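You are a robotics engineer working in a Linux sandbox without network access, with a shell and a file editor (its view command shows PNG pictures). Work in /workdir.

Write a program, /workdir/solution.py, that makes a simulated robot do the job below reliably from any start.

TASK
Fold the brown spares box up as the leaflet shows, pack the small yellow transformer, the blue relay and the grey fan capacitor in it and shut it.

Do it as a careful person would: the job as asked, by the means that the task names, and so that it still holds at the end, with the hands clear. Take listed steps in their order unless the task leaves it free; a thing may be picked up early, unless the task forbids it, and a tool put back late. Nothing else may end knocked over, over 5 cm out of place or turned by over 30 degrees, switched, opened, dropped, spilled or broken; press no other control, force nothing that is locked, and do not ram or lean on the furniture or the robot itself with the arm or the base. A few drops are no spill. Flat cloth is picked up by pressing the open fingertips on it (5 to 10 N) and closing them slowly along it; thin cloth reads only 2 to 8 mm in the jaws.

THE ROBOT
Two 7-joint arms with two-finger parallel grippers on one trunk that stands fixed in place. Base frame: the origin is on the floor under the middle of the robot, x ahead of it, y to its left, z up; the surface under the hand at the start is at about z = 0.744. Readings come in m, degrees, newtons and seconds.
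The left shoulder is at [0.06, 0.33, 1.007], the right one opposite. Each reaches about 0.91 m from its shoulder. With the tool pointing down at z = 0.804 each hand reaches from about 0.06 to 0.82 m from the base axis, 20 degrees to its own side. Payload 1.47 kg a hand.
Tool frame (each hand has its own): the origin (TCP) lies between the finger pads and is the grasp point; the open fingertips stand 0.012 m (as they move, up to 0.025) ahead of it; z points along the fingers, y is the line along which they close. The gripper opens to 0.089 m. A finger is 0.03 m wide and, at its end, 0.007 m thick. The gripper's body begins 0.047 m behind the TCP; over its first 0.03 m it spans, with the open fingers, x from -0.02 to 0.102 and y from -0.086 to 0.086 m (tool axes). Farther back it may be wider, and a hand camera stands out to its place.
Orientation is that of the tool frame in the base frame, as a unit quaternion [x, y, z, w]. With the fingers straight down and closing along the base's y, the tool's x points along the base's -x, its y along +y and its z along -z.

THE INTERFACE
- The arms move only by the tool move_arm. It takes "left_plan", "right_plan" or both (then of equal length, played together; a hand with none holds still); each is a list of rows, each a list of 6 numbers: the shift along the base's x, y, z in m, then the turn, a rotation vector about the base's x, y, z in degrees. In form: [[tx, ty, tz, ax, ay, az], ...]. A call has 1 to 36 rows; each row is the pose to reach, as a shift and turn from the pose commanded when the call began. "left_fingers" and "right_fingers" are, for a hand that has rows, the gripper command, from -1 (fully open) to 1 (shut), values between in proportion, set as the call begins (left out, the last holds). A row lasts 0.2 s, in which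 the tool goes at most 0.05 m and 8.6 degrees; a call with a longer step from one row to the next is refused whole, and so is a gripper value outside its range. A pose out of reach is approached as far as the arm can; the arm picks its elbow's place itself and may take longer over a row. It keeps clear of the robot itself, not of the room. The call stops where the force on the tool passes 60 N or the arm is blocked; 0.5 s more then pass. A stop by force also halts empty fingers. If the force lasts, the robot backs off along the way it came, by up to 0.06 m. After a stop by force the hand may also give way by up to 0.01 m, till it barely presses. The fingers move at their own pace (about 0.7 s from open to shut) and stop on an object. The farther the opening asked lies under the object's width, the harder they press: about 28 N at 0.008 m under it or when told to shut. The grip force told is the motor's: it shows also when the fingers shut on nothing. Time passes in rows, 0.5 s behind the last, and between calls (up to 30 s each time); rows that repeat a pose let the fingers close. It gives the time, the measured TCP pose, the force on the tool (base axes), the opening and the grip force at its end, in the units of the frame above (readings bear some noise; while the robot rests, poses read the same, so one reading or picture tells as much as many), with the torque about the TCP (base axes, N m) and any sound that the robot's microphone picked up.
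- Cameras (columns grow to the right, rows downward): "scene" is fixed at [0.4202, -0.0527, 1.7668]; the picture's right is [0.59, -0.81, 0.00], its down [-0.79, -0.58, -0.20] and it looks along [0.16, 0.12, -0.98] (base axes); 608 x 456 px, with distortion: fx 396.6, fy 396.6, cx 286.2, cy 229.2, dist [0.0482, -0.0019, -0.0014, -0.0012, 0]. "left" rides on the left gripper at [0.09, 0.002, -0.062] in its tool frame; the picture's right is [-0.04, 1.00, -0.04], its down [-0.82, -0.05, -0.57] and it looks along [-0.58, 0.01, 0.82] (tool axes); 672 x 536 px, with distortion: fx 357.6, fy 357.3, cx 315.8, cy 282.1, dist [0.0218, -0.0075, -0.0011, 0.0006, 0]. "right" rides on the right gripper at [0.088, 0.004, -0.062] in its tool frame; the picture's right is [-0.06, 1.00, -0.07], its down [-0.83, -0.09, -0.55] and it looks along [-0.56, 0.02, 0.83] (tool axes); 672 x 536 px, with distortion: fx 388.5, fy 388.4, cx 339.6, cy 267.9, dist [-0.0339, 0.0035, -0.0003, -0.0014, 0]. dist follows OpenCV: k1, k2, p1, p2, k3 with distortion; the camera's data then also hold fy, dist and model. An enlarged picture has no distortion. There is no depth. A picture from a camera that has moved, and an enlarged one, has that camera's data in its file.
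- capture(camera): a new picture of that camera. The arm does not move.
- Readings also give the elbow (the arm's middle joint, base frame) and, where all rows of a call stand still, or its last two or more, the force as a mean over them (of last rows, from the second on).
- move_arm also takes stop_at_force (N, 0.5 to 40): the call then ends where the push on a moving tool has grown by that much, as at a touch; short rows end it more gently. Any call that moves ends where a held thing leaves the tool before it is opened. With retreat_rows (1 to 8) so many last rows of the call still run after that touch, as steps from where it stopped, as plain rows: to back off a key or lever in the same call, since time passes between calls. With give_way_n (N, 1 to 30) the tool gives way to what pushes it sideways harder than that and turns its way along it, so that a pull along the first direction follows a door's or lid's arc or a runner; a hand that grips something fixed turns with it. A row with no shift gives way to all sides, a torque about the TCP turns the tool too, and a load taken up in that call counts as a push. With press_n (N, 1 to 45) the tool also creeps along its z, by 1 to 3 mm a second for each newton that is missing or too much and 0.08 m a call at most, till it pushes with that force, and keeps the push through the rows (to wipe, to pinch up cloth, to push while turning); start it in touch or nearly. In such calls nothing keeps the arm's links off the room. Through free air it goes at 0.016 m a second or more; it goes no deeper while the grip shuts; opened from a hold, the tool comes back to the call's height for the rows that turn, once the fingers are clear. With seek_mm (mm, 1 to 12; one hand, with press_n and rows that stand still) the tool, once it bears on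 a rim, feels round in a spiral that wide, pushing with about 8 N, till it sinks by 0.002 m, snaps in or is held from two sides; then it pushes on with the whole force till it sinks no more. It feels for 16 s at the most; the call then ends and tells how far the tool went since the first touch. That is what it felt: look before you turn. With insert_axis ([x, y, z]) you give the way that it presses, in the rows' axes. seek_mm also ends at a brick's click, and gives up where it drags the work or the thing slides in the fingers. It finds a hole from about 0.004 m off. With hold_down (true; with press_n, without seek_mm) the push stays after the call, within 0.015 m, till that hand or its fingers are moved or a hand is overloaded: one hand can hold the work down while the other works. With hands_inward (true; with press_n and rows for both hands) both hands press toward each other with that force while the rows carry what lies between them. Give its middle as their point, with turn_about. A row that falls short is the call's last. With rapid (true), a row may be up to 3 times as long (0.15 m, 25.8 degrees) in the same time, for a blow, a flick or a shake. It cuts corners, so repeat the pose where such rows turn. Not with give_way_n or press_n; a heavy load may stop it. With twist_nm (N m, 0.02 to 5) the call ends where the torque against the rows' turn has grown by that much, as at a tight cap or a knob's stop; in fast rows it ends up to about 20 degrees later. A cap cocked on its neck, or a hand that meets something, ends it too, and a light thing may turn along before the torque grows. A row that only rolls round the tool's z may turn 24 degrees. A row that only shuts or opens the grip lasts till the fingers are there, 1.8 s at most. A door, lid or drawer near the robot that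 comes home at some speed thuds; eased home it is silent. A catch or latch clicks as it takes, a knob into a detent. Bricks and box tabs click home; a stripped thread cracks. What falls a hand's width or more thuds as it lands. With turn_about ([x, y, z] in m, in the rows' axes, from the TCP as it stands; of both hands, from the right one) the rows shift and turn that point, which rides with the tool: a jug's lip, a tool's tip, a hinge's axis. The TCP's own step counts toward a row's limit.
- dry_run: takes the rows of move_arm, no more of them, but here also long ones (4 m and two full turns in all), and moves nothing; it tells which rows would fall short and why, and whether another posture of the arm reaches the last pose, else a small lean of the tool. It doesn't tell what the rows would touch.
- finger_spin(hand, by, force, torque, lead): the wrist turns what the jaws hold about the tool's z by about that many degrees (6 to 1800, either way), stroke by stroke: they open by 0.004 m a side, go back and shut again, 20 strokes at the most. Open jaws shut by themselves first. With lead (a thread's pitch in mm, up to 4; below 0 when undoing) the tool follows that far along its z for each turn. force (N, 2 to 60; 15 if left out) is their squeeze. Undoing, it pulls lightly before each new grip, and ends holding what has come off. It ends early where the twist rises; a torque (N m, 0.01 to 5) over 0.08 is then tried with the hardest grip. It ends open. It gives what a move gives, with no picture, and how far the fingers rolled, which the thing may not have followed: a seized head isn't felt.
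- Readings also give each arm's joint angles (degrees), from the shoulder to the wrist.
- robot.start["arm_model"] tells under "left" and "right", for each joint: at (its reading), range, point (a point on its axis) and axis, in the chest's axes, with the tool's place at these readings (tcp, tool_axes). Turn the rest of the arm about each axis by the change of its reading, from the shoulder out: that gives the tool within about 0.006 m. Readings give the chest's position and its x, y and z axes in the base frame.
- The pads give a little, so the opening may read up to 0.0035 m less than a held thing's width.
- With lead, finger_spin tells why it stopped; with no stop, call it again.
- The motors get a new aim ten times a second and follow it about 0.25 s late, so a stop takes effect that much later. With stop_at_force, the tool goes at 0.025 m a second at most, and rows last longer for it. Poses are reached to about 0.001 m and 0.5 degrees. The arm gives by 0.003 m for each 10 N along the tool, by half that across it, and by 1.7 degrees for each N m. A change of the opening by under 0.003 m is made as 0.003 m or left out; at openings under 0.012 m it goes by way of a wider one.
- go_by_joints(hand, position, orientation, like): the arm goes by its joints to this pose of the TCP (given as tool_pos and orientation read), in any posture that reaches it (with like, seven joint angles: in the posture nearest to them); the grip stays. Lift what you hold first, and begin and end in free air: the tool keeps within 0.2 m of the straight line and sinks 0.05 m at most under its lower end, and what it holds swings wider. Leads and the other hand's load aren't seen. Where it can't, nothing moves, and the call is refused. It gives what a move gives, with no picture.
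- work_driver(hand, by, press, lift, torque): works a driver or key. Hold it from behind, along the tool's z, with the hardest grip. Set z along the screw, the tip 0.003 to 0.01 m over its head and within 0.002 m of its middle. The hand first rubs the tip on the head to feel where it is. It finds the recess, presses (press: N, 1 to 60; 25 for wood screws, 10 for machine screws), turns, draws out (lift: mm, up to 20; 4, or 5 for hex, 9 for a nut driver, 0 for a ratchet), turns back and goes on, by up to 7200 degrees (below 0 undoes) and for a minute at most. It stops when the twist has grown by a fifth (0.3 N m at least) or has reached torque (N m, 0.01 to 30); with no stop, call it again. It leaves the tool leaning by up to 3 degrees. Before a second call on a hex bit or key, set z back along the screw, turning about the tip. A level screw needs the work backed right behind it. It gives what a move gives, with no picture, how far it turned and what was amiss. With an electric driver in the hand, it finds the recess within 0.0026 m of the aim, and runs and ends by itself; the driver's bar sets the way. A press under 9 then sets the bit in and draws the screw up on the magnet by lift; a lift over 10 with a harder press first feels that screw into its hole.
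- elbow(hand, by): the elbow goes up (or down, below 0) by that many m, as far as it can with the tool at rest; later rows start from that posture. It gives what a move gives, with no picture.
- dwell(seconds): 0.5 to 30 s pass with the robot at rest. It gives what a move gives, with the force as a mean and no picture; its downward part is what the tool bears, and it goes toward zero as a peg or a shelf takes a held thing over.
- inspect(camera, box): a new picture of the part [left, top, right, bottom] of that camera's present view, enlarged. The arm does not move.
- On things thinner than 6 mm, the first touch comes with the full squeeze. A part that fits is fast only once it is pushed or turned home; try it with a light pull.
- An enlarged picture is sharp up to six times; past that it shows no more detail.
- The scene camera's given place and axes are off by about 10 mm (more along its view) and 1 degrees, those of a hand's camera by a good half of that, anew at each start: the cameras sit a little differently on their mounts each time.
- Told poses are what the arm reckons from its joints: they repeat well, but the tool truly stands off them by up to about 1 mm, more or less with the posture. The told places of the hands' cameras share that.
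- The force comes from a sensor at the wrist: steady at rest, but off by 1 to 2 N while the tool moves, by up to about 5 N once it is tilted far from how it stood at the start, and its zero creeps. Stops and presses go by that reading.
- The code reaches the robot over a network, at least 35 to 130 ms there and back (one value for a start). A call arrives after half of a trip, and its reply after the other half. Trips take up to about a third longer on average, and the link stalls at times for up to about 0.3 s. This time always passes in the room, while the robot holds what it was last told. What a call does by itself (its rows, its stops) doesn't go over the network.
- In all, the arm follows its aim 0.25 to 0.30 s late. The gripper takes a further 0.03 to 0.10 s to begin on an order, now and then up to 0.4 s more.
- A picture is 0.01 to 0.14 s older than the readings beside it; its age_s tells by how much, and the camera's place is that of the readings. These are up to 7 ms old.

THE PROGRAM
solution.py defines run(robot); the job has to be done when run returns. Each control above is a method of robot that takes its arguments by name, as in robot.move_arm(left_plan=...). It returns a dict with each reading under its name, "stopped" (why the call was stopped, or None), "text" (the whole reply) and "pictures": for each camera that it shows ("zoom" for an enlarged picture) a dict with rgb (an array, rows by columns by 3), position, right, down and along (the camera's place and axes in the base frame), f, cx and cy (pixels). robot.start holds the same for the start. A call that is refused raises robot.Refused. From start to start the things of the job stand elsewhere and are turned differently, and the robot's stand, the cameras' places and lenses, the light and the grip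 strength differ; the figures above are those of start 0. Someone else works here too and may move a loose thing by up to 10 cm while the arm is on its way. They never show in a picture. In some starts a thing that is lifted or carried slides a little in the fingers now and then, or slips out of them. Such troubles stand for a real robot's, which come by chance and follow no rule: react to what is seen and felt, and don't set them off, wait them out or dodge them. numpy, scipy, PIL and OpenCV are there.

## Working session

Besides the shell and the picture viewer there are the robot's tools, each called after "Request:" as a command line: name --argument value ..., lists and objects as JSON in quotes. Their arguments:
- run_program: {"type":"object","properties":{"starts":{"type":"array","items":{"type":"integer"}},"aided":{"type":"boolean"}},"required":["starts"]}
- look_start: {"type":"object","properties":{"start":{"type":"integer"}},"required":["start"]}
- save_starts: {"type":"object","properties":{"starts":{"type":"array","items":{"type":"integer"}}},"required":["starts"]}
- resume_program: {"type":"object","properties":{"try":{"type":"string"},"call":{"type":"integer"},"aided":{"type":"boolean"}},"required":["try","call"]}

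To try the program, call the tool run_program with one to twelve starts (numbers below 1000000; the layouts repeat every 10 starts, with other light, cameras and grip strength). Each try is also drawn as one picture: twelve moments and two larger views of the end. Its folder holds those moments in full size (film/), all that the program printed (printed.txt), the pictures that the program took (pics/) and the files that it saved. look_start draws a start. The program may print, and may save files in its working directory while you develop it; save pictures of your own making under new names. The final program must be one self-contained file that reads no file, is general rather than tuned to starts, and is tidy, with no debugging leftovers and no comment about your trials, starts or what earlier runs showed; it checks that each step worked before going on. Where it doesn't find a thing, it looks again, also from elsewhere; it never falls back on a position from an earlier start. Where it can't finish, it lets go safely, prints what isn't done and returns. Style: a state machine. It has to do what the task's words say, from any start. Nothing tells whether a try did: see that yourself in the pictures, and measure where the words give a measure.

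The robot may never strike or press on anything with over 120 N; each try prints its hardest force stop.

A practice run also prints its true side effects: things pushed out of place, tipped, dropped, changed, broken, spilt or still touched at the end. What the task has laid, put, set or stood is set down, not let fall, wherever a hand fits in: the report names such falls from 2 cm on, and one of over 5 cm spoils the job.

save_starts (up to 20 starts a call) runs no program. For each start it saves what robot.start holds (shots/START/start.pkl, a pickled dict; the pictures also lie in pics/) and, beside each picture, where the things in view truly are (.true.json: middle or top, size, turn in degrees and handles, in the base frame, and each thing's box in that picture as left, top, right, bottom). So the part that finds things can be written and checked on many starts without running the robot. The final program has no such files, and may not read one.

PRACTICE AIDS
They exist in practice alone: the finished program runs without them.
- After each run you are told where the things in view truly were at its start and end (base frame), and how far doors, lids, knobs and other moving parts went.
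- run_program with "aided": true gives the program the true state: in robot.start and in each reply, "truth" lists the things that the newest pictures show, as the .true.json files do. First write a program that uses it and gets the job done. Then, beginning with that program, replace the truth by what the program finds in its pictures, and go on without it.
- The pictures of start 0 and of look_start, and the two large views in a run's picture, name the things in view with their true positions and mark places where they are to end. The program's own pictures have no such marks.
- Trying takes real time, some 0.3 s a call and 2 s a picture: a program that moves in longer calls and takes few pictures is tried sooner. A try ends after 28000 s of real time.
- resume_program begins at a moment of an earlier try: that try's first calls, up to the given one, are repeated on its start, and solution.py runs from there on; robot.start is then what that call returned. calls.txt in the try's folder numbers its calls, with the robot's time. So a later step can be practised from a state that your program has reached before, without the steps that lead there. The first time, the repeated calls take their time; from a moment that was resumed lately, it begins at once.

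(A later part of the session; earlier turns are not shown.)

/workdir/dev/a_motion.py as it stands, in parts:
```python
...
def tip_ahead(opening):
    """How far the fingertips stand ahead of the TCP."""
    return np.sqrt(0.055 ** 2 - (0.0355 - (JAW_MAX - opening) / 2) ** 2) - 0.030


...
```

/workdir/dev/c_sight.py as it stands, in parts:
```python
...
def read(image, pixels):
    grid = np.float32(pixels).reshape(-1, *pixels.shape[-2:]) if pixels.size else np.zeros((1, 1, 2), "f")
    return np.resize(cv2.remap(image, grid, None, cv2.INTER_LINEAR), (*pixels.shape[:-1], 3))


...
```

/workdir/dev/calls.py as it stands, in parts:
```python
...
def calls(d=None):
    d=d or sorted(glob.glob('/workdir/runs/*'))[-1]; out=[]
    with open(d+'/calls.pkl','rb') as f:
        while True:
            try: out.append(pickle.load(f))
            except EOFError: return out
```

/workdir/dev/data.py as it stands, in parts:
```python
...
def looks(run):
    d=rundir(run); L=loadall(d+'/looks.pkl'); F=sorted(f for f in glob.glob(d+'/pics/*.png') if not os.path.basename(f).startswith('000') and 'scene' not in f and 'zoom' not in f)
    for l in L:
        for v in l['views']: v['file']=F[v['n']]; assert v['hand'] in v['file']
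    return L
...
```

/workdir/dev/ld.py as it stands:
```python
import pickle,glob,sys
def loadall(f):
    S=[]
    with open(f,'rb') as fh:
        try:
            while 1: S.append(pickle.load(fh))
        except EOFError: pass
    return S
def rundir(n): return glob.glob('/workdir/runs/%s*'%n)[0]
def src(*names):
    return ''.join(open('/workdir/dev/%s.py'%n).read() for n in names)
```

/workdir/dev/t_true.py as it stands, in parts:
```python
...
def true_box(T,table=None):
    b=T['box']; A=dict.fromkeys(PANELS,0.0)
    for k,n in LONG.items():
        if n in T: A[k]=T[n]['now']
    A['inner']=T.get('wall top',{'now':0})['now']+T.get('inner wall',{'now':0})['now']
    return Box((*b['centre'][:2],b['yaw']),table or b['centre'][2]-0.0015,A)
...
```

Request:
run_program --starts '[2,10,11,13,14,16,19]' --aided true

```text
start 2: the program ran to its end; ended at 202 s after 161 calls; force stops 0; side effects: none; picture: runs/056_start2/film.png
truly, at the start (base frame, m): brown spares box middle [0.628, 0.176, 0.737], turned -23.0 degrees; small yellow transformer middle [0.787, 0.007, 0.747], turned 86.0 degrees; brown spares box inside top [0.629, 0.178, 0.738], turned -23.0 degrees; blue relay middle [0.537, -0.033, 0.746], turned -90.0 degrees; grey fan capacitor middle [0.654, -0.077, 0.745], turned 99.0 degrees; brown spares box left front ear middle [0.486, 0.125, 0.737], turned to -0.0 degrees (shut 90.0, open 0.0); brown spares box left side middle [0.526, 0.22, 0.737], turned to 0.0 degrees (shut 90.0, open 0.0); brown spares box left back ear middle [0.566, 0.312, 0.737], turned to 0.0 degrees (shut 90.0, open 0.0); brown spares box front wall middle [0.589, 0.083, 0.737], turned to -0.0 degrees (shut 90.0, open 0.0); brown spares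 box wall top middle [0.578, 0.058, 0.737], turned to -0.0 degrees (shut 90.0, open 0.0); brown spares box inner wall middle [0.567, 0.033, 0.737], turned to 0.0 degrees (shut 90.0, open 0.0); brown spares box back wall middle [0.668, 0.269, 0.737], turned to -0.0 degrees (shut 90.0, open 0.0); brown spares box left lid wing middle [0.614, 0.399, 0.737], turned to 0.0 degrees (shut 90.0, open 0.0)
truly, at the end (base frame, m): brown spares box middle [0.61, 0.14, 0.737], turned -23.0 degrees; small yellow transformer middle [0.566, -0.278, 0.747], turned 96.0 degrees; brown spares box inside top [0.611, 0.142, 0.738], turned -23.0 degrees; blue relay middle [0.577, -0.352, 0.746], turned 6.0 degrees; grey fan capacitor middle [0.576, -0.427, 0.745], turned 96.0 degrees; brown spares box left front ear middle [0.468, 0.09, 0.737], turned to 0.0 degrees (shut 90.0, open 0.0); brown spares box left side middle [0.509, 0.184, 0.737], turned to 0.0 degrees (shut 90.0, open 0.0); brown spares box front wall middle [0.57, 0.048, 0.737], turned to -0.0 degrees (shut 90.0, open 0.0); brown spares box wall top middle [0.56, 0.023, 0.737], turned to 0.0 degrees (shut 90.0, open 0.0); brown spares box inner wall middle [0.549, -0.002, 0.737], turned to 0.0 degrees (shut 90.0, open 0.0); brown spares box left back ear middle [0.548, 0.276, 0.737], turned to 0.1 degrees (shut 90.0, open 0.0); brown spares box back wall middle [0.65, 0.233, 0.737], turned to -0.0 degrees (shut 90.0, open 0.0); brown spares box right front ear middle [0.671, 0.003, 0.737], turned to 0.0 degrees (shut 90.0, open 0.0); brown spares box right side middle [0.712, 0.097, 0.737], turned to 0.0 degrees (shut 90.0, open 0.0); brown spares box left lid wing middle [0.597, 0.363, 0.737], turned to 0.0 degrees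 (shut 90.0, open 0.0); brown spares box right back ear middle [0.751, 0.189, 0.737], turned to 0.0 degrees (shut 90.0, open 0.0)
truly, parts that move: brown spares box left front ear turns from 90 (shut) to 0 (open) degrees: -0 at the start, -0 to -0 on the way, 0 at the end; brown spares box left side turns from 90 (shut) to 0 (open) degrees: 0 at the start, 0 to 0 on the way, 0 at the end; brown spares box left back ear turns from 90 (shut) to 0 (open) degrees: 0 at the start, 0 to 0.1 on the way, 0.1 at the end; brown spares box front wall turns from 90 (shut) to 0 (open) degrees: -0 at the start, -0 to -0 on the way, -0 at the end; brown spares box wall top turns from 90 (shut) to 0 (open) degrees: -0 at the start, -0 to -0 on the way, 0 at the end; brown spares box inner wall turns from 90 (shut) to 0 (open) degrees: 0 at the start, 0 to 0 on the way, 0 at the end; brown spares box back wall turns from 90 (shut) to 0 (open) degrees: -0 at the start, -0 to -0 on the way, -0 at the end; brown spares box left lid wing turns from 90 (shut) to 0 (open) degrees: 0 at the start, 0 to 0 on the way, 0 at the end

start 10: the program ran to its end; ended at 993 s after 521 calls; force stops 0; side effects: none; picture: runs/056_start10/film.png
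truly, at the start (base frame, m): brown spares box middle [0.628, 0.159, 0.745], turned 2.0 degrees; small yellow transformer middle [0.524, -0.102, 0.754], turned -86.0 degrees; brown spares box inside top [0.628, 0.161, 0.747], turned 2.0 degrees; blue relay middle [0.61, -0.086, 0.755], turned 155.0 degrees; grey fan capacitor middle [0.753, -0.02, 0.753], turned 65.0 degrees; brown spares box left back ear middle [0.514, 0.255, 0.745], turned to 0.0 degrees (shut 90.0, open 0.0); brown spares box left lid wing middle [0.521, 0.354, 0.745], turned to 0.0 degrees (shut 90.0, open 0.0); brown spares box left side middle [0.517, 0.155, 0.745], turned to 0.0 degrees (shut 90.0, open 0.0); brown spares box back wall middle [0.624, 0.26, 0.745], turned to -0.0 degrees (shut 90.0, open 0.0); brown spares box lid middle [0.621, 0.355, 0.745], turned to 0.0 degrees (shut 90.0, open 0.0); brown spares box left front ear middle [0.521, 0.053, 0.745], turned to -0.0 degrees (shut 90.0, open 0.0); brown spares box lid flap middle [0.618, 0.446, 0.745], turned to 0.0 degrees (shut 90.0, open 0.0); brown spares box front wall middle [0.631, 0.058, 0.745], turned to -0.0 degrees (shut 90.0, open 0.0); brown spares box right back ear middle [0.735, 0.263, 0.745], turned to 0.0 degrees (shut 90.0, open 0.0); brown spares box right lid wing middle [0.721, 0.362, 0.745], turned to 0.0 degrees (shut 90.0, open 0.0); brown spares box inner wall middle [0.633, 0.004, 0.745], turned to 0.0 degrees (shut 90.0, open 0.0)
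truly, at the end (base frame, m): brown spares box middle [0.563, 0.086, 0.745], turned -2.0 degrees; grey fan capacitor middle [0.595, 0.091, 0.756], turned 88.0 degrees; brown spares box wall top middle [0.561, 0.012, 0.794], turned to 84.2 degrees (shut 90.0, open 0.0); brown spares box lid flap middle [0.561, 0.021, 0.774], turned to 87.0 degrees (shut 90.0, open 0.0); brown spares box front wall middle [0.561, 0.009, 0.769], turned to 89.4 degrees (shut 90.0, open 0.0); brown spares box inner wall middle [0.561, 0.016, 0.77], turned to 94.9 degrees (shut 90.0, open 0.0); brown spares box lid middle [0.563, 0.093, 0.793], turned to 92.6 degrees (shut 90.0, open 0.0); brown spares box right front ear middle [0.617, 0.011, 0.768], turned to 89.6 degrees (shut 90.0, open 0.0); brown spares box left lid wing middle [0.482, 0.092, 0.775], turned to 93.8 degrees (shut 90.0, open 0.0); brown spares box left side middle [0.476, 0.088, 0.769], turned to 89.9 degrees (shut 90.0, open 0.0); brown spares box left back ear middle [0.505, 0.161, 0.769], turned to 89.4 degrees (shut 90.0, open 0.0); brown spares box back wall middle [0.565, 0.164, 0.769], turned to 87.4 degrees (shut 90.0, open 0.0); brown spares box right lid wing middle [0.643, 0.088, 0.775], turned to 94.7 degrees (shut 90.0, open 0.0); brown spares box right side middle [0.649, 0.084, 0.769], turned to 91.4 degrees (shut 90.0, open 0.0); brown spares box right back ear middle [0.624, 0.158, 0.768], turned to 89.5 degrees (shut 90.0, open 0.0); leaflet middle [0.939, 0.272, 0.876], turned -73.0 degrees
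truly, parts that move: brown spares box left back ear turns from 90 (shut) to 0 (open) degrees: 0 at the start, -73.5 to 159 on the way, 89.4 at the end; brown spares box left lid wing turns from 90 (shut) to 0 (open) degrees: 0 at the start, 0 to 164.3 on the way, 93.8 at the end; brown spares box left side turns from 90 (shut) to 0 (open) degrees: 0 at the start, 0 to 159.3 on the way, 89.9 at the end; brown spares box back wall turns from 90 (shut) to 0 (open) degrees: -0 at the start, -1.1 to 90.6 on the way, 87.4 at the end; brown spares box lid turns from 90 (shut) to 0 (open) degrees: 0 at the start, -0.2 to 92.6 on the way, 92.6 at the end; brown spares box left front ear turns from 90 (shut) to 0 (open) degrees: -0 at the start, -71.3 to 155 on the way, 89.6 at the end; brown spares box lid flap turns from 90 (shut) to 0 (open) degrees: 0 at the start, -1.2 to 104.3 on the way, 87 at the end; brown spares box front wall turns from 90 (shut) to 0 (open) degrees: -0 at the start, -1.9 to 90.6 on the way, 89.4 at the end

start 11: the program ran to its end; ended at 1020 s after 537 calls; force stops 0; side effects: none; picture: runs/056_start11/film.png
truly, at the start (base frame, m): brown spares box middle [0.599, 0.141, 0.751], turned 17.0 degrees; small yellow transformer middle [0.513, -0.128, 0.762], turned -59.0 degrees; brown spares box inside top [0.598, 0.143, 0.752], turned 17.0 degrees; blue relay middle [0.691, -0.077, 0.76], turned -148.0 degrees; grey fan capacitor middle [0.635, -0.163, 0.76], turned 164.0 degrees; brown spares box left back ear middle [0.464, 0.204, 0.751], turned to 0.0 degrees (shut 90.0, open 0.0); brown spares box left side middle [0.493, 0.109, 0.751], turned to 0.0 degrees (shut 90.0, open 0.0); brown spares box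 left lid wing middle [0.445, 0.302, 0.751], turned to 0.0 degrees (shut 90.0, open 0.0); brown spares box back wall middle [0.569, 0.237, 0.751], turned to -0.0 degrees (shut 90.0, open 0.0); brown spares box left front ear middle [0.523, 0.011, 0.751], turned to -0.0 degrees (shut 90.0, open 0.0); brown spares box lid middle [0.541, 0.329, 0.751], turned to -0.0 degrees (shut 90.0, open 0.0); brown spares box front wall middle [0.629, 0.045, 0.751], turned to -0.0 degrees (shut 90.0, open 0.0); brown spares box wall top middle [0.637, 0.019, 0.751], turned to -0.0 degrees (shut 90.0, open 0.0); brown spares box inner wall middle [0.645, -0.007, 0.751], turned to -0.0 degrees (shut 90.0, open 0.0); brown spares box right back ear middle [0.675, 0.269, 0.751], turned to 0.0 degrees (shut 90.0, open 0.0); brown spares box right side middle [0.705, 0.174, 0.751], turned to 0.0 degrees (shut 90.0, open 0.0)
truly, at the end (base frame, m): brown spares box middle [0.571, 0.077, 0.751], turned -6.0 degrees; small yellow transformer middle [0.536, 0.062, 0.765], turned -6.0 degrees; brown spares box inside top [0.571, 0.078, 0.752], turned -6.0 degrees; blue relay middle [0.537, 0.115, 0.763], turned 174.0 degrees; grey fan capacitor middle [0.604, 0.08, 0.763], turned 84.0 degrees; brown spares box wall top middle [0.563, 0.003, 0.799], turned to 82.3 degrees (shut 90.0, open 0.0); brown spares box lid flap middle [0.564, 0.012, 0.778], turned to 86.5 degrees (shut 90.0, open 0.0); brown spares box front wall middle [0.563, 0.0, 0.775], turned to 89.5 degrees (shut 90.0, open 0.0); brown spares box inner wall middle [0.564, 0.007, 0.776], turned to 96.8 degrees (shut 90.0, open 0.0); brown spares box left front ear middle [0.506, 0.01, 0.775], turned to 89.6 degrees (shut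 90.0, open 0.0); brown spares box lid middle [0.572, 0.084, 0.798], turned to 93.1 degrees (shut 90.0, open 0.0); brown spares box right front ear middle [0.62, -0.003, 0.774], turned to 89.6 degrees (shut 90.0, open 0.0); brown spares box left lid wing middle [0.492, 0.09, 0.78], turned to 94.4 degrees (shut 90.0, open 0.0); brown spares box left side middle [0.485, 0.086, 0.775], turned to 90.1 degrees (shut 90.0, open 0.0); brown spares box left back ear middle [0.52, 0.156, 0.775], turned to 89.4 degrees (shut 90.0, open 0.0); brown spares box back wall middle [0.58, 0.154, 0.775], turned to 87.4 degrees (shut 90.0, open 0.0)
truly, parts that move: brown spares box left back ear turns from 90 (shut) to 0 (open) degrees: 0 at the start, -73.2 to 159 on the way, 89.4 at the end; brown spares box left side turns from 90 (shut) to 0 (open) degrees: 0 at the start, 0 to 159.2 on the way, 90.1 at the end; brown spares box left lid wing turns from 90 (shut) to 0 (open) degrees: 0 at the start, 0 to 163.5 on the way, 94.4 at the end; brown spares box back wall turns from 90 (shut) to 0 (open) degrees: -0 at the start, -1 to 90.6 on the way, 87.4 at the end; brown spares box left front ear turns from 90 (shut) to 0 (open) degrees: -0 at the start, -70.4 to 155.4 on the way, 89.6 at the end; brown spares box lid turns from 90 (shut) to 0 (open) degrees: -0 at the start, -0.2 to 93.1 on the way, 93.1 at the end; brown spares box front wall turns from 90 (shut) to 0 (open) degrees: -0 at the start, -1.9 to 90.6 on the way, 89.5 at the end; brown spares box wall top turns from 90 (shut) to 0 (open) degrees: -0 at the start, -0 to 98.6 on the way, 82.3 at the end

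start 13: the program ran to its end; ended at 787 s after 393 calls; force stops 0; side effects: none; picture: runs/056_start13/film.png
truly, at the start (base frame, m): brown spares box middle [0.619, 0.263, 0.736], turned -31.0 degrees; small yellow transformer middle [0.651, -0.126, 0.746], turned 137.0 degrees; brown spares box inside top [0.619, 0.264, 0.738], turned -31.0 degrees; blue relay middle [0.805, -0.038, 0.746], turned 37.0 degrees; grey fan capacitor middle [0.724, -0.069, 0.745], turned -47.0 degrees; brown spares box left front ear middle [0.471, 0.233, 0.736], turned to -0.0 degrees (shut 90.0, open 0.0); brown spares box inner wall middle [0.538, 0.13, 0.736], turned to 0.0 degrees (shut 90.0, open 0.0); brown spares box wall top middle [0.552, 0.153, 0.736], turned to -0.0 degrees (shut 90.0, open 0.0); brown spares box front wall middle [0.566, 0.177, 0.736], turned to -0.0 degrees (shut 90.0, open 0.0); brown spares box left side middle [0.524, 0.32, 0.736], turned to -0.0 degrees (shut 90.0, open 0.0); brown spares box right front ear middle [0.66, 0.118, 0.736], turned to -0.0 degrees (shut 90.0, open 0.0); brown spares box left back ear middle [0.576, 0.406, 0.736], turned to 0.0 degrees (shut 90.0, open 0.0); brown spares box right side middle [0.713, 0.206, 0.736], turned to 0.0 degrees (shut 90.0, open 0.0)
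truly, at the end (base frame, m): brown spares box middle [0.601, 0.093, 0.736], turned 3.0 degrees; brown spares box inside top [0.601, 0.095, 0.738], turned 3.0 degrees; blue relay middle [0.599, -0.285, 0.746], turned 3.0 degrees; grey fan capacitor middle [0.64, 0.103, 0.748], turned -86.0 degrees; brown spares box lid flap middle [0.589, 0.317, 0.876], turned to 55.1 degrees (shut 90.0, open 0.0); brown spares box left lid wing middle [0.513, 0.249, 0.828], turned to 97.0 degrees (shut 90.0, open 0.0); brown spares box lid middle [0.592, 0.263, 0.812], turned to -0.1 degrees (shut 90.0, open 0.0); brown spares box right lid wing middle [0.672, 0.258, 0.828], turned to 95.9 degrees (shut 90.0, open 0.0); brown spares box wall top middle [0.604, 0.02, 0.785], turned to 85.1 degrees (shut 90.0, open 0.0); brown spares box inner wall middle [0.604, 0.024, 0.761], turned to 94.0 degrees (shut 90.0, open 0.0); brown spares box front wall middle [0.605, 0.017, 0.761], turned to 89.4 degrees (shut 90.0, open 0.0); brown spares box right front ear middle [0.661, 0.023, 0.76], turned to 89.6 degrees (shut 90.0, open 0.0); brown spares box left front ear middle [0.547, 0.017, 0.76], turned to 89.6 degrees (shut 90.0, open 0.0); brown spares box right side middle [0.686, 0.098, 0.761], turned to 91.5 degrees (shut 90.0, open 0.0); brown spares box left side middle [0.514, 0.089, 0.761], turned to 90.2 degrees (shut 90.0, open 0.0); brown spares box right back ear middle [0.656, 0.168, 0.76], turned to 92.3 degrees (shut 90.0, open 0.0)
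truly, parts that move: brown spares box left front ear turns from 90 (shut) to 0 (open) degrees: -0 at the start, -72.2 to 155.1 on the way, 89.6 at the end; brown spares box inner wall turns from 90 (shut) to 0 (open) degrees: 0 at the start, 0 to 108.9 on the way, 94 at the end; brown spares box wall top turns from 90 (shut) to 0 (open) degrees: -0 at the start, -0 to 98.6 on the way, 85.1 at the end; brown spares box front wall turns from 90 (shut) to 0 (open) degrees: -0 at the start, -1.6 to 90.7 on the way, 89.4 at the end; brown spares box left side turns from 90 (shut) to 0 (open) degrees: -0 at the start, -0 to 159.3 on the way, 90.2 at the end; brown spares box right front ear turns from 90 (shut) to 0 (open) degrees: -0 at the start, -72 to 159.8 on the way, 89.6 at the end; brown spares box left back ear turns from 90 (shut) to 0 (open) degrees: 0 at the start, -73.3 to 159.6 on the way, 92 at the end; brown spares box right side turns from 90 (shut) to 0 (open) degrees: 0 at the start, 0 to 159.1 on the way, 91.5 at the end

start 14: the program ran to its end; ended at 908 s after 472 calls; force stops 0; side effects: none; picture: runs/056_start14/film.png
truly, at the start (base frame, m): brown spares box middle [0.596, 0.092, 0.748], turned -48.0 degrees; small yellow transformer middle [0.779, -0.122, 0.757], turned -68.0 degrees; brown spares box inside top [0.597, 0.093, 0.749], turned -48.0 degrees; blue relay middle [0.617, -0.178, 0.757], turned 161.0 degrees; grey fan capacitor middle [0.707, -0.16, 0.756], turned -54.0 degrees; brown spares box left front ear middle [0.446, 0.106, 0.748], turned to -0.0 degrees (shut 90.0, open 0.0); brown spares box left side middle [0.522, 0.174, 0.748], turned to 0.0 degrees (shut 90.0, open 0.0); brown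 spares box right front ear middle [0.593, -0.059, 0.748], turned to -0.0 degrees (shut 90.0, open 0.0); brown spares box left back ear middle [0.597, 0.241, 0.748], turned to 0.0 degrees (shut 90.0, open 0.0); brown spares box front wall middle [0.521, 0.025, 0.748], turned to -0.0 degrees (shut 90.0, open 0.0); brown spares box wall top middle [0.5, 0.006, 0.748], turned to -0.0 degrees (shut 90.0, open 0.0); brown spares box inner wall middle [0.48, -0.011, 0.748], turned to -0.0 degrees (shut 90.0, open 0.0); brown spares box right side middle [0.669, 0.009, 0.748], turned to 0.0 degrees (shut 90.0, open 0.0); brown spares box back wall middle [0.671, 0.159, 0.748], turned to -0.0 degrees (shut 90.0, open 0.0); brown spares box left lid wing middle [0.678, 0.299, 0.748], turned to 0.0 degrees (shut 90.0, open 0.0); beige wash basket middle [0.901, -0.396, 0.778], turned 52.0 degrees
truly, at the end (base frame, m): brown spares box middle [0.572, 0.089, 0.748], turned 1.0 degrees; small yellow transformer middle [0.538, 0.068, 0.76], turned 1.0 degrees; brown spares box inside top [0.572, 0.091, 0.749], turned 1.0 degrees; blue relay middle [0.53, 0.12, 0.76], turned -179.0 degrees; grey fan capacitor middle [0.609, 0.095, 0.759], turned -89.0 degrees; brown spares box wall top middle [0.573, 0.016, 0.796], turned to 83.7 degrees (shut 90.0, open 0.0); brown spares box lid flap middle [0.573, 0.024, 0.775], turned to 86.5 degrees (shut 90.0, open 0.0); brown spares box front wall middle [0.574, 0.012, 0.772], turned to 89.4 degrees (shut 90.0, open 0.0); brown spares box inner wall middle [0.573, 0.02, 0.773], turned to 95.4 degrees (shut 90.0, open 0.0); brown spares box lid middle [0.572, 0.096, 0.795], turned to 93.1 degrees (shut 90.0, open 0.0); brown spares box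 right front ear middle [0.63, 0.017, 0.771], turned to 89.6 degrees (shut 90.0, open 0.0); brown spares box left lid wing middle [0.492, 0.092, 0.777], turned to 95.5 degrees (shut 90.0, open 0.0); brown spares box left side middle [0.486, 0.088, 0.772], turned to 90.0 degrees (shut 90.0, open 0.0); brown spares box back wall middle [0.571, 0.167, 0.772], turned to 87.4 degrees (shut 90.0, open 0.0); brown spares box left back ear middle [0.512, 0.162, 0.772], turned to 89.4 degrees (shut 90.0, open 0.0); brown spares box right lid wing middle [0.653, 0.095, 0.777], turned to 95.0 degrees (shut 90.0, open 0.0)
truly, parts that move: brown spares box left front ear turns from 90 (shut) to 0 (open) degrees: -0 at the start, -71.8 to 153.6 on the way, 89.6 at the end; brown spares box left side turns from 90 (shut) to 0 (open) degrees: 0 at the start, 0 to 159 on the way, 90 at the end; brown spares box right front ear turns from 90 (shut) to 0 (open) degrees: -0 at the start, -72.1 to 155.6 on the way, 89.6 at the end; brown spares box left back ear turns from 90 (shut) to 0 (open) degrees: 0 at the start, -72.5 to 158.1 on the way, 89.4 at the end; brown spares box front wall turns from 90 (shut) to 0 (open) degrees: -0 at the start, -1.6 to 90.6 on the way, 89.4 at the end; brown spares box wall top turns from 90 (shut) to 0 (open) degrees: -0 at the start, -0 to 97.9 on the way, 83.7 at the end; brown spares box inner wall turns from 90 (shut) to 0 (open) degrees: -0 at the start, -0 to 109.3 on the way, 95.4 at the end; brown spares box right side turns from 90 (shut) to 0 (open) degrees: 0 at the start, 0 to 159.1 on the way, 91.5 at the end

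start 16: the program ran to its end; ended at 1037 s after 523 calls; force stops 0; side effects: none; picture: runs/056_start16/film.png
truly, at the start (base frame, m): brown spares box middle [0.575, 0.323, 0.733], turned 13.0 degrees; small yellow transformer middle [0.492, 0.037, 0.743], turned 130.0 degrees; brown spares box inside top [0.574, 0.324, 0.735], turned 13.0 degrees; blue relay middle [0.709, -0.012, 0.742], turned -70.0 degrees; grey fan capacitor middle [0.503, 0.106, 0.741], turned -33.0 degrees; brown spares box left side middle [0.467, 0.298, 0.733], turned to 0.0 degrees (shut 90.0, open 0.0); brown spares box left back ear middle [0.445, 0.396, 0.733], turned to 0.0 degrees (shut 90.0, open 0.0); brown spares box back wall middle [0.553, 0.421, 0.733], turned to -0.0 degrees (shut 90.0, open 0.0); brown spares box left lid wing middle [0.433, 0.495, 0.733], turned to 0.0 degrees (shut 90.0, open 0.0); brown spares box left front ear middle [0.489, 0.198, 0.733], turned to -0.0 degrees (shut 90.0, open 0.0); brown spares box lid middle [0.532, 0.514, 0.733], turned to 0.0 degrees (shut 90.0, open 0.0); brown spares box front wall middle [0.597, 0.224, 0.733], turned to -0.0 degrees (shut 90.0, open 0.0); brown spares box wall top middle [0.603, 0.198, 0.733], turned to -0.0 degrees (shut 90.0, open 0.0); brown spares box right back ear middle [0.66, 0.445, 0.733], turned to 0.0 degrees (shut 90.0, open 0.0); brown spares box right side middle [0.683, 0.347, 0.733], turned to 0.0 degrees (shut 90.0, open 0.0); brown spares box inner wall middle [0.609, 0.171, 0.733], turned to 0.0 degrees (shut 90.0, open 0.0)
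truly, at the end (base frame, m): brown spares box middle [0.517, 0.099, 0.733], turned 6.0 degrees; brown spares box inside top [0.516, 0.101, 0.735], turned 6.0 degrees; blue relay middle [0.484, 0.128, 0.745], turned 6.0 degrees; brown spares box wall top middle [0.525, 0.026, 0.781], turned to 88.0 degrees (shut 90.0, open 0.0); brown spares box left front ear middle [0.468, 0.02, 0.757], turned to 89.6 degrees (shut 90.0, open 0.0); brown spares box lid flap middle [0.524, 0.034, 0.762], turned to 87.3 degrees (shut 90.0, open 0.0); brown spares box front wall middle [0.525, 0.023, 0.757], turned to 89.4 degrees (shut 90.0, open 0.0); brown spares box inner wall middle [0.524, 0.03, 0.758], turned to 91.1 degrees (shut 90.0, open 0.0); brown spares box lid middle [0.516, 0.106, 0.782], turned to 92.2 degrees (shut 90.0, open 0.0); brown spares box left lid wing middle [0.437, 0.095, 0.763], turned to 97.2 degrees (shut 90.0, open 0.0); brown spares box left side middle [0.431, 0.09, 0.757], turned to 90.2 degrees (shut 90.0, open 0.0); brown spares box right front ear middle [0.581, 0.033, 0.756], turned to 89.6 degrees (shut 90.0, open 0.0); brown spares box back wall middle [0.508, 0.177, 0.757], turned to 87.4 degrees (shut 90.0, open 0.0); brown spares box left back ear middle [0.45, 0.165, 0.757], turned to 90.3 degrees (shut 90.0, open 0.0); brown spares box right back ear middle [0.567, 0.178, 0.756], turned to 90.7 degrees (shut 90.0, open 0.0); brown spares box right lid wing middle [0.595, 0.112, 0.763], turned to 98.0 degrees (shut 90.0, open 0.0)
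truly, parts that move: brown spares box left side turns from 90 (shut) to 0 (open) degrees: 0 at the start, 0 to 159.5 on the way, 90.2 at the end; brown spares box left back ear turns from 90 (shut) to 0 (open) degrees: 0 at the start, -74.1 to 159.3 on the way, 90.3 at the end; brown spares box back wall turns from 90 (shut) to 0 (open) degrees: -0 at the start, -1.2 to 90.6 on the way, 87.4 at the end; brown spares box left lid wing turns from 90 (shut) to 0 (open) degrees: 0 at the start, -0.3 to 166.2 on the way, 97.2 at the end; brown spares box left front ear turns from 90 (shut) to 0 (open) degrees: -0 at the start, -73.1 to 153.8 on the way, 89.6 at the end; brown spares box lid turns from 90 (shut) to 0 (open) degrees: 0 at the start, -0.6 to 92.2 on the way, 92.2 at the end; brown spares box front wall turns from 90 (shut) to 0 (open) degrees: -0 at the start, -1.9 to 90.5 on the way, 89.4 at the end; brown spares box wall top turns from 90 (shut) to 0 (open) degrees: -0 at the start, -0 to 98.1 on the way, 88 at the end

start 19: the program ran to its end; ended at 910 s after 461 calls; force stops 0; side effects: none; picture: runs/056_start19/film.png
truly, at the start (base frame, m): brown spares box middle [0.629, 0.14, 0.744], turned -2.0 degrees; small yellow transformer middle [0.785, 0.085, 0.753], turned 30.0 degrees; brown spares box inside top [0.629, 0.142, 0.745], turned -2.0 degrees; blue relay middle [0.76, -0.1, 0.753], turned 154.0 degrees; grey fan capacitor middle [0.653, -0.186, 0.752], turned -82.0 degrees; brown spares box left side middle [0.518, 0.144, 0.744], turned to -0.0 degrees (shut 90.0, open 0.0); brown spares box left back ear middle [0.522, 0.244, 0.744], turned to 0.0 degrees (shut 90.0, open 0.0); brown spares box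 left front ear middle [0.514, 0.042, 0.744], turned to -0.0 degrees (shut 90.0, open 0.0); brown spares box left lid wing middle [0.535, 0.343, 0.744], turned to 0.0 degrees (shut 90.0, open 0.0); brown spares box back wall middle [0.632, 0.241, 0.744], turned to -0.0 degrees (shut 90.0, open 0.0); brown spares box front wall middle [0.625, 0.039, 0.744], turned to -0.0 degrees (shut 90.0, open 0.0); brown spares box inner wall middle [0.623, -0.015, 0.744], turned to 0.0 degrees (shut 90.0, open 0.0); brown spares box wall top middle [0.624, 0.012, 0.744], turned to -0.0 degrees (shut 90.0, open 0.0); brown spares box lid middle [0.636, 0.336, 0.744], turned to 0.0 degrees (shut 90.0, open 0.0); brown spares box right side middle [0.739, 0.136, 0.744], turned to 0.0 degrees (shut 90.0, open 0.0); brown spares box right back ear middle [0.743, 0.236, 0.744], turned to 0.0 degrees (shut 90.0, open 0.0)
truly, at the end (base frame, m): brown spares box middle [0.606, 0.067, 0.744], turned -8.0 degrees; small yellow transformer middle [0.571, 0.051, 0.756], turned -98.0 degrees; brown spares box inside top [0.607, 0.069, 0.745], turned -8.0 degrees; blue relay middle [0.574, 0.107, 0.756], turned 173.0 degrees; grey fan capacitor middle [0.647, 0.067, 0.755], turned -98.0 degrees; brown spares box wall top middle [0.597, -0.006, 0.792], turned to 86.2 degrees (shut 90.0, open 0.0); brown spares box lid flap middle [0.598, 0.002, 0.77], turned to 86.4 degrees (shut 90.0, open 0.0); brown spares box front wall middle [0.596, -0.009, 0.768], turned to 89.4 degrees (shut 90.0, open 0.0); brown spares box inner wall middle [0.597, -0.002, 0.769], turned to 92.9 degrees (shut 90.0, open 0.0); brown spares box lid middle [0.607, 0.074, 0.791], turned to 93.3 degrees (shut 90.0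, open 0.0); brown spares box right front ear middle [0.653, -0.013, 0.767], turned to 89.6 degrees (shut 90.0, open 0.0); brown spares box left lid wing middle [0.527, 0.082, 0.773], turned to 94.7 degrees (shut 90.0, open 0.0); brown spares box left side middle [0.521, 0.078, 0.768], turned to 90.1 degrees (shut 90.0, open 0.0); brown spares box left back ear middle [0.557, 0.148, 0.768], turned to 89.4 degrees (shut 90.0, open 0.0); brown spares box right lid wing middle [0.687, 0.061, 0.773], turned to 95.1 degrees (shut 90.0, open 0.0); brown spares box back wall middle [0.617, 0.144, 0.768], turned to 87.4 degrees (shut 90.0, open 0.0)
truly, parts that move: brown spares box left side turns from 90 (shut) to 0 (open) degrees: -0 at the start, -0 to 159.2 on the way, 90.1 at the end; brown spares box left back ear turns from 90 (shut) to 0 (open) degrees: 0 at the start, -73.2 to 158.6 on the way, 89.4 at the end; brown spares box left front ear turns from 90 (shut) to 0 (open) degrees: -0 at the start, -72.1 to 155.1 on the way, 89.6 at the end; brown spares box left lid wing turns from 90 (shut) to 0 (open) degrees: 0 at the start, -0.5 to 163.2 on the way, 94.7 at the end; brown spares box back wall turns from 90 (shut) to 0 (open) degrees: -0 at the start, -1.1 to 90.6 on the way, 87.4 at the end; brown spares box front wall turns from 90 (shut) to 0 (open) degrees: -0 at the start, -1.9 to 90.6 on the way, 89.4 at the end; brown spares box inner wall turns from 90 (shut) to 0 (open) degrees: 0 at the start, 0 to 110.2 on the way, 92.9 at the end; brown spares box wall top turns from 90 (shut) to 0 (open) degrees: -0 at the start, -0 to 98 on the way, 86.2 at the end
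```

```bash
cd /workdir/dev; python3 s.py 056 | grep -v '^[a-z_]*@' | grep -v 'heard:click' | cut -c1-150; grep -n -A14 '== sides' ../runs/056_start2/log.txt | head -50
```

```text
##### 056_start10 521 993.1 s capture
    PRINT While trying to set the parts aside: stopped in row 5 (right hand): the held thing left the tool; the commanded pose is now the measured one
    PRINT While trying to set the parts aside: stopped in row 5 (right hand): the held thing left the tool; the commanded pose is now the measured one
    SEE track v2 (565 86 -1.5) err 0.7 1.1 0.5 agr 0.81 BW=42/41 RW=97/96 LW=100/95 !!
    PRINT While trying to pack the parts: the fingers did not close on the part
END  
##### 056_start11 537 1020.2 s capture
    PRINT While trying to set the parts aside: stopped in row 5 (right hand): the held thing left the tool; the commanded pose is now the measured one
    SEE track v1 (465 109 -94.4) err 1.3 3.0 0.6 agr 0.62 !!
    SEE track v2 (468 108 -93.6) err 1.8 2.3 0.4 agr 0.63 FW=49/50 !!
    SEE track v2 (468 109 -93.6) err 1.8 2.5 0.4 agr 0.64 !!
    SEE track v1 (533 74 -6.1) err 0.5 2.8 -0.1 agr 0.69 !!
    SEE track v1 (537 76 -6.1) err 1.2 2.6 -0.1 agr 0.68 !!
    PRINT While trying to pack the parts: stopped in row 9 (right hand): the held thing left the tool; the commanded pose is now the measured one
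END  
##### 056_start13 393 787.0 s move_arm
    SEE track v1 (565 84 3.6) err 2.3 1.7 0.6 agr 0.71 !!
    SEE track v2 (570 85 3.9) err 2.9 1.2 0.9 agr 0.75 BW=40/41 !!
    SEE track v2 (570 85 3.9) err 2.7 1.4 0.9 agr 0.75 !!
    SEE track v2 (603 95 3.4) err 2.7 0.6 0.4 agr 0.78 !!
    SEE track v2 (603 95 3.8) err 2.1 1.5 0.8 agr 0.77 FL=50/55 !!
    384 ELBOWr0.99 SHORT r row 1 (row 1: joint 4 at its end (1 is at the shoulder); short by 0.02 m and 3.0 degrees)
    PRINT While trying to pack the parts: a pose is out of reach
    387 SHORT r row 1 (row 1: joint 4 at its end (1 is at the shoulder); short by 0.025 m and 5.0 degrees)
    PRINT While trying to pack the parts: a pose is out of reach
    389 SHORT r row 2 (row 2: joint 4 at its end (1 is at the shoulder); short by 0.009 m and 0.0 degrees)
    PRINT While withdrawing: a pose is out of reach
    390 SHORT r row 1 (row 1: joint 4 at its end (1 is at the shoulder); short by 0.033 m and 8.0 degrees)
    PRINT While trying to pack the parts: a pose is out of reach
    391 SHORT r row 1 (row 1: joint 4 at its end (1 is at the shoulder); short by 0.033 m and 8.0 degrees)
    PRINT While trying to pack the parts: a pose is out of reach
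    392 SHORT r row 1 (row 1: joint 4 at its end (1 is at the shoulder); short by 0.033 m and 8.0 degrees)
    PRINT While trying to pack the parts: a pose is out of reach
GAVE UP  
##### 056_start14 472 907.8 s capture
    SEE relay (560 -440 0) size 34 28 18 err -8.2 0.8 -1 !!
    SEE transformer (561 -289 90) size 43 36 17 err -0.0 4.1 -1 !!
    SEE track v1 (463 100 -88.8) err 2.9 0.4 0.2 agr 0.65 !!
    SEE track v1 (466 99 -88.9) err 4.0 0.4 0.1 agr 0.60 !!
    SEE track v1 (540 79 0.5) err 3.1 0.6 -0.5 agr 0.72 !!
    SEE track v1 (541 80 0.4) err 2.9 0.6 0.4 agr 0.72 !!
    SEE track v2 (573 90 0.8) err 0.2 0.1 -0.2 agr 0.77 BW=40/40 RW=95/95 LW=101/96 !!
    SEE relay (560 -440 2) size 34 27 20 err -8.4 0.8 1 !!
    PRINT While trying to pack the parts: stopped in row 8 (right hand): the held thing left the tool; the commanded pose is now the measured one
END  
##### 056_start16 523 1037.4 s capture
    123 JOINTSl[ 23 -25  -3 174  -3  31 -56]
    124 JOINTSl[ 23 -14  -4 175  -3  20 -56]
    125 JOINTSl[ 23 -11  -4 175  -3  16 -56]
    126 JOINTSl[ 23 -12  -4 175  -3  18 -56]
    127 JOINTSl[ 23 -12  -4 175  -3  18 -56]
    128 JOINTSl[ 23 -12  -4 175  -3  18 -56]
    129 JOINTSl[ 23 -12  -4 175  -3  18 -56] STOP row 8 (right hand): the force on the tool changed by as much as was a
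    156 JOINTSl[ -16   20   -4  156   77   57 -175]
    188 JOINTSl[ -3 -29  30 170  36  37  94]
    189 JOINTSl[ -2 -19  31 171  39  26  91]
    323 JOINTSl[ 69 -72 -97 170 -94  16  80]
    PRINT While trying to pack the parts: stopped in row 11 (right hand): the held thing left the tool; the commanded pose is now the measured one
END  
##### 056_start19 461 910.1 s capture
    SEE transformer (780 88 29) size 39 33 18 err -2.9 5.5 -1 !!
    SEE transformer (779 87 28) size 38 33 19 err -4.2 4.4 -2 !!
    328 JOINTSr[  -8   23   22  144  125   75 -173]
    329 JOINTSr[  -5   28   26  136  131   69 -174]
    330 JOINTSr[  -5   28   26  136  131   69 -174]
    336 JOINTSr[  -9   23   22  144  125   75 -174]
    337 JOINTSr[  -1   31   26  131  134   66 -174]
    338 JOINTSr[  -1   31   25  130  133   66 -174]
    339 JOINTSr[  -1   33   27  128  134   64 -175]
    340 JOINTSr[  -1   33   27  128  133   64 -174]
    342 JOINTSr[  -1   33   27  128  134   64 -175]
    343 JOINTSr[  -8   25   23  142  126   73 -173]
    SEE track v2 (608 75 -7.0) err 0.7 1.4 -0.0 agr 0.80 BW=40/40 RW=96/95 LW=100/95 !!
    SEE transformer (550 -300 82) size 40 35 19 err 4.2 0.8 89 !!
END  
##### 056_start2 161 201.5 s capture
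    SEE transformer NONE !!
    SEE track NONE !!
    SEE track NONE !!
    SEE track NONE !!
    PRINT While trying to fold the sides up: the box is not to be seen
    SEE track NONE !!
    SEE track NONE !!
    SEE track NONE !!
    PRINT While trying to fold the sides up: the box is not to be seen
    SEE track NONE !!
    SEE track NONE !!
    SEE track NONE !!
    PRINT While trying to fold the sides up: the box is not to be seen
    SEE track NONE !!
    SEE track NONE !!
    SEE track NONE !!
    PRINT While trying to fold the sides up: the box is not to be seen
    SEE track NONE !!
    SEE track NONE !!
    SEE track NONE !!
    PRINT While trying to fold the sides up: the box is not to be seen
    SEE track NONE !!
    SEE track NONE !!
    SEE track NONE !!
    PRINT While trying to fold the sides up: the box is not to be seen
GAVE UP  
116:== sides at call 95
117-96 moveLR t140
118-97 go_b t144
119-98 capt t-1
120-99 capt t-1
121-SEE track v2 (629 177 -23.2) err 1.2 1.0 -0.2 agr 0.95 
122-100 moveR t147
123-101 moveL t150
124-102 moveL t152
125-103 moveL t154 STOP row 9 (left hand): the force on the tool changed by as much as was as
126-104 moveL t155
127-105 moveL t160 box(611,141,737)y-23t0 Fl(1.7,3.3,5.0)
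128-106 moveL t162 box(610,140,737)y-23t0
129:== sides at call 106
130-107 moveLR t165
131-108 capt t-1
132-109 capt t-1
133-SEE track NONE !!
134-110 moveLR t167
135-111 capt t-1
136-112 capt t-1
137-SEE track NONE !!
138-113 moveLR t169
139-114 capt t-1
140-115 capt t-1
141-SEE track NONE !!
142-PRINT While trying to fold the sides up: the box is not to be seen
143:== sides at call 115
144-116 moveLR t171
145-117 capt t-1
146-118 capt t-1
147-SEE track NONE !!
148-119 moveLR t173
149-120 capt t-1
150-121 capt t-1
151-SEE track NONE !!
152-122 moveLR t175
153-123 capt t-1
154-124 capt t-1
155-SEE track NONE !!
156-PRINT While trying to fold the sides up: the box is not to be seen
157:== sides at call 124
158-125 moveLR t177
159-126 capt t-1
160-127 capt t-1
161-SEE track NONE !!
162-128 moveLR t179
163-129 capt t-1
164-130 capt t-1
165-SEE track NONE !!
```

```bash
cd /workdir/dev; cat > ../tmp/q.py <<'EOF'
exec(open('/workdir/dev/data.py').read())
L=looks('056_start2'); 
for i,l in enumerate(L):
    if l['kind']=='track' and l['call']<112: print(i,l['call'],l['prior'][0],true_box(l['T']).place)
C=loadall(rundir('056_start13')+'/calls.pkl')
for i in range(362,392):
    n,kw,r=C[i-1]
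    if 'right_tool_pos' in r: print(i,n,np.array(r['right_tool_pos']),np.round(r['right_joint angles']),r['right_gripper_width'])
C=loadall(rundir('056_start2')+'/calls.pkl')
for i in range(101,107):
    n,kw,r=C[i-1]; R=Rotation.from_quat(r['left_orientation']).as_matrix()
    print(i,n,np.array(r['left_tool_pos'])+R[:,2]*tip_ahead(0),R[:,2],R[:,0],r['left_wrist_force'],len(kw['left_plan']),r['stopped'])
EOF
python3 ../tmp/q.py; grep -E "SEE (cal|bench)" ../runs/056_start2/log.txt
```

```text
17 99 [  0.629   0.177 -23.13 ] [  0.628   0.176 -23.   ]
18 109 [  0.503  -0.011 -23.195] [  0.61   0.14 -23.  ]
362 move_arm [ 0.56  -0.284  0.976] [ 16.  -9. -13. 135.  16.  30. -12.] 0.0
363 move_arm [ 0.56  -0.284  0.976] [ 16.  -9. -13. 135.  16.  30. -12.] 0.0
364 move_arm [ 0.561 -0.284  0.976] [ 16.  -9. -13. 135.  16.  30. -12.] 0.0
365 move_arm [ 0.56  -0.017  0.975] [ 27.   6.   6. 118.  -9.  29.  37.] 0.0
368 move_arm [ 0.56  -0.015  0.975] [ 27.   7.   6. 118.  -9.  29.  37.] 0.0
371 move_arm [ 0.56  -0.014  0.975] [ 27.   7.   6. 118.  -9.  29.  37.] 0.0
372 move_arm [ 0.562 -0.459  0.935] [  6.  -0. -23. 130.  28.  32. -42.] 0.0887
374 move_arm [ 0.562 -0.33   0.935] [  9.  -5.  -8. 138.  -8.  22.   8.] 0.0887
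376 move_arm [ 0.603 -0.359  0.813] [  8.  26. -12. 110.   8.  45. -12.] 0.0707
377 move_arm [ 0.602 -0.359  0.763] [  7.  31. -11. 111.   9.  38. -13.] 0.0707
378 move_arm [ 0.602 -0.359  0.763] [  7.  31. -11. 111.   9.  38. -13.] 0.0496
379 move_arm [ 0.602 -0.36   0.792] [  8.  28. -12. 111.   8.  42. -12.] 0.0496
380 move_arm [0.638 0.103 0.797] [38. 72. -4. 32.  4. 76. 32.] 0.0496
381 move_arm [0.639 0.103 0.766] [38. 74. -4. 32.  4. 73. 32.] 0.0496
382 move_arm [0.638 0.103 0.766] [38. 73. -4. 34.  4. 72. 32.] 0.0589
383 move_arm [0.637 0.102 0.844] [ 32.  73.  23.  23. -22.  85.  37.] 0.0589
384 move_arm [0.632 0.092 0.859] [ 39.  85.  32.  -4. -33.  96.  33.] 0.0
385 move_arm [0.625 0.088 0.929] [ 37.  76.  31.   2. -32. 100.  34.] 0.0
386 move_arm [0.621 0.084 0.956] [ 37.  73.  31.   3. -31. 102.  35.] 0.0
387 move_arm [0.618 0.08  0.956] [ 39.  76.  30.  -4. -32. 104.  33.] 0.0
388 move_arm [0.603 0.071 1.025] [ 37.  66.  30.   3. -30. 107.  35.] 0.0
389 move_arm [0.604 0.072 1.   ] [ 39.  72.  29.  -3. -31. 108.  33.] 0.0
390 move_arm [0.604 0.072 1.   ] [ 39.  72.  29.  -3. -31. 108.  33.] 0.0
391 move_arm [0.604 0.071 1.   ] [ 39.  72.  29.  -3. -31. 108.  33.] 0.0
101 move_arm [0.801 0.457 0.783] [ 0.229  0.523 -0.821] [0.324 0.754 0.571] [0.2, 0.3, -0.5] 12 None
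102 move_arm [0.801 0.457 0.75 ] [ 0.229  0.523 -0.821] [0.324 0.754 0.571] [0.2, 0.3, -0.3] 1 None
103 move_arm [0.801 0.457 0.744] [ 0.229  0.523 -0.821] [0.324 0.754 0.571] [0.4, 0.5, 0.2] 9 stopped in row 9 (left hand): the force on the tool changed by as much as was asked; the commanded pose now lies on the row's line, as far along as the tool got
104 move_arm [0.801 0.458 0.744] [ 0.224  0.532 -0.817] [0.32  0.751 0.577] [0.4, 0.2, -0.2] 1 None
105 move_arm [0.672 0.266 0.742] [ 0.128  0.303 -0.944] [0.369 0.869 0.329] [1.7, 3.3, 5.0] 24 None
106 move_arm [0.674 0.27  0.841] [ 0.128  0.3   -0.945] [0.37  0.87  0.326] [0.0, 0.2, -0.2] 4 None
SEE calibrate v6 (629 177 -23.1) err 1.2 1.2 -0.1 agr 0.93 
SEE bench [0.4428 0.     0.7351] 6.2 (0.443, 6.3) 
```

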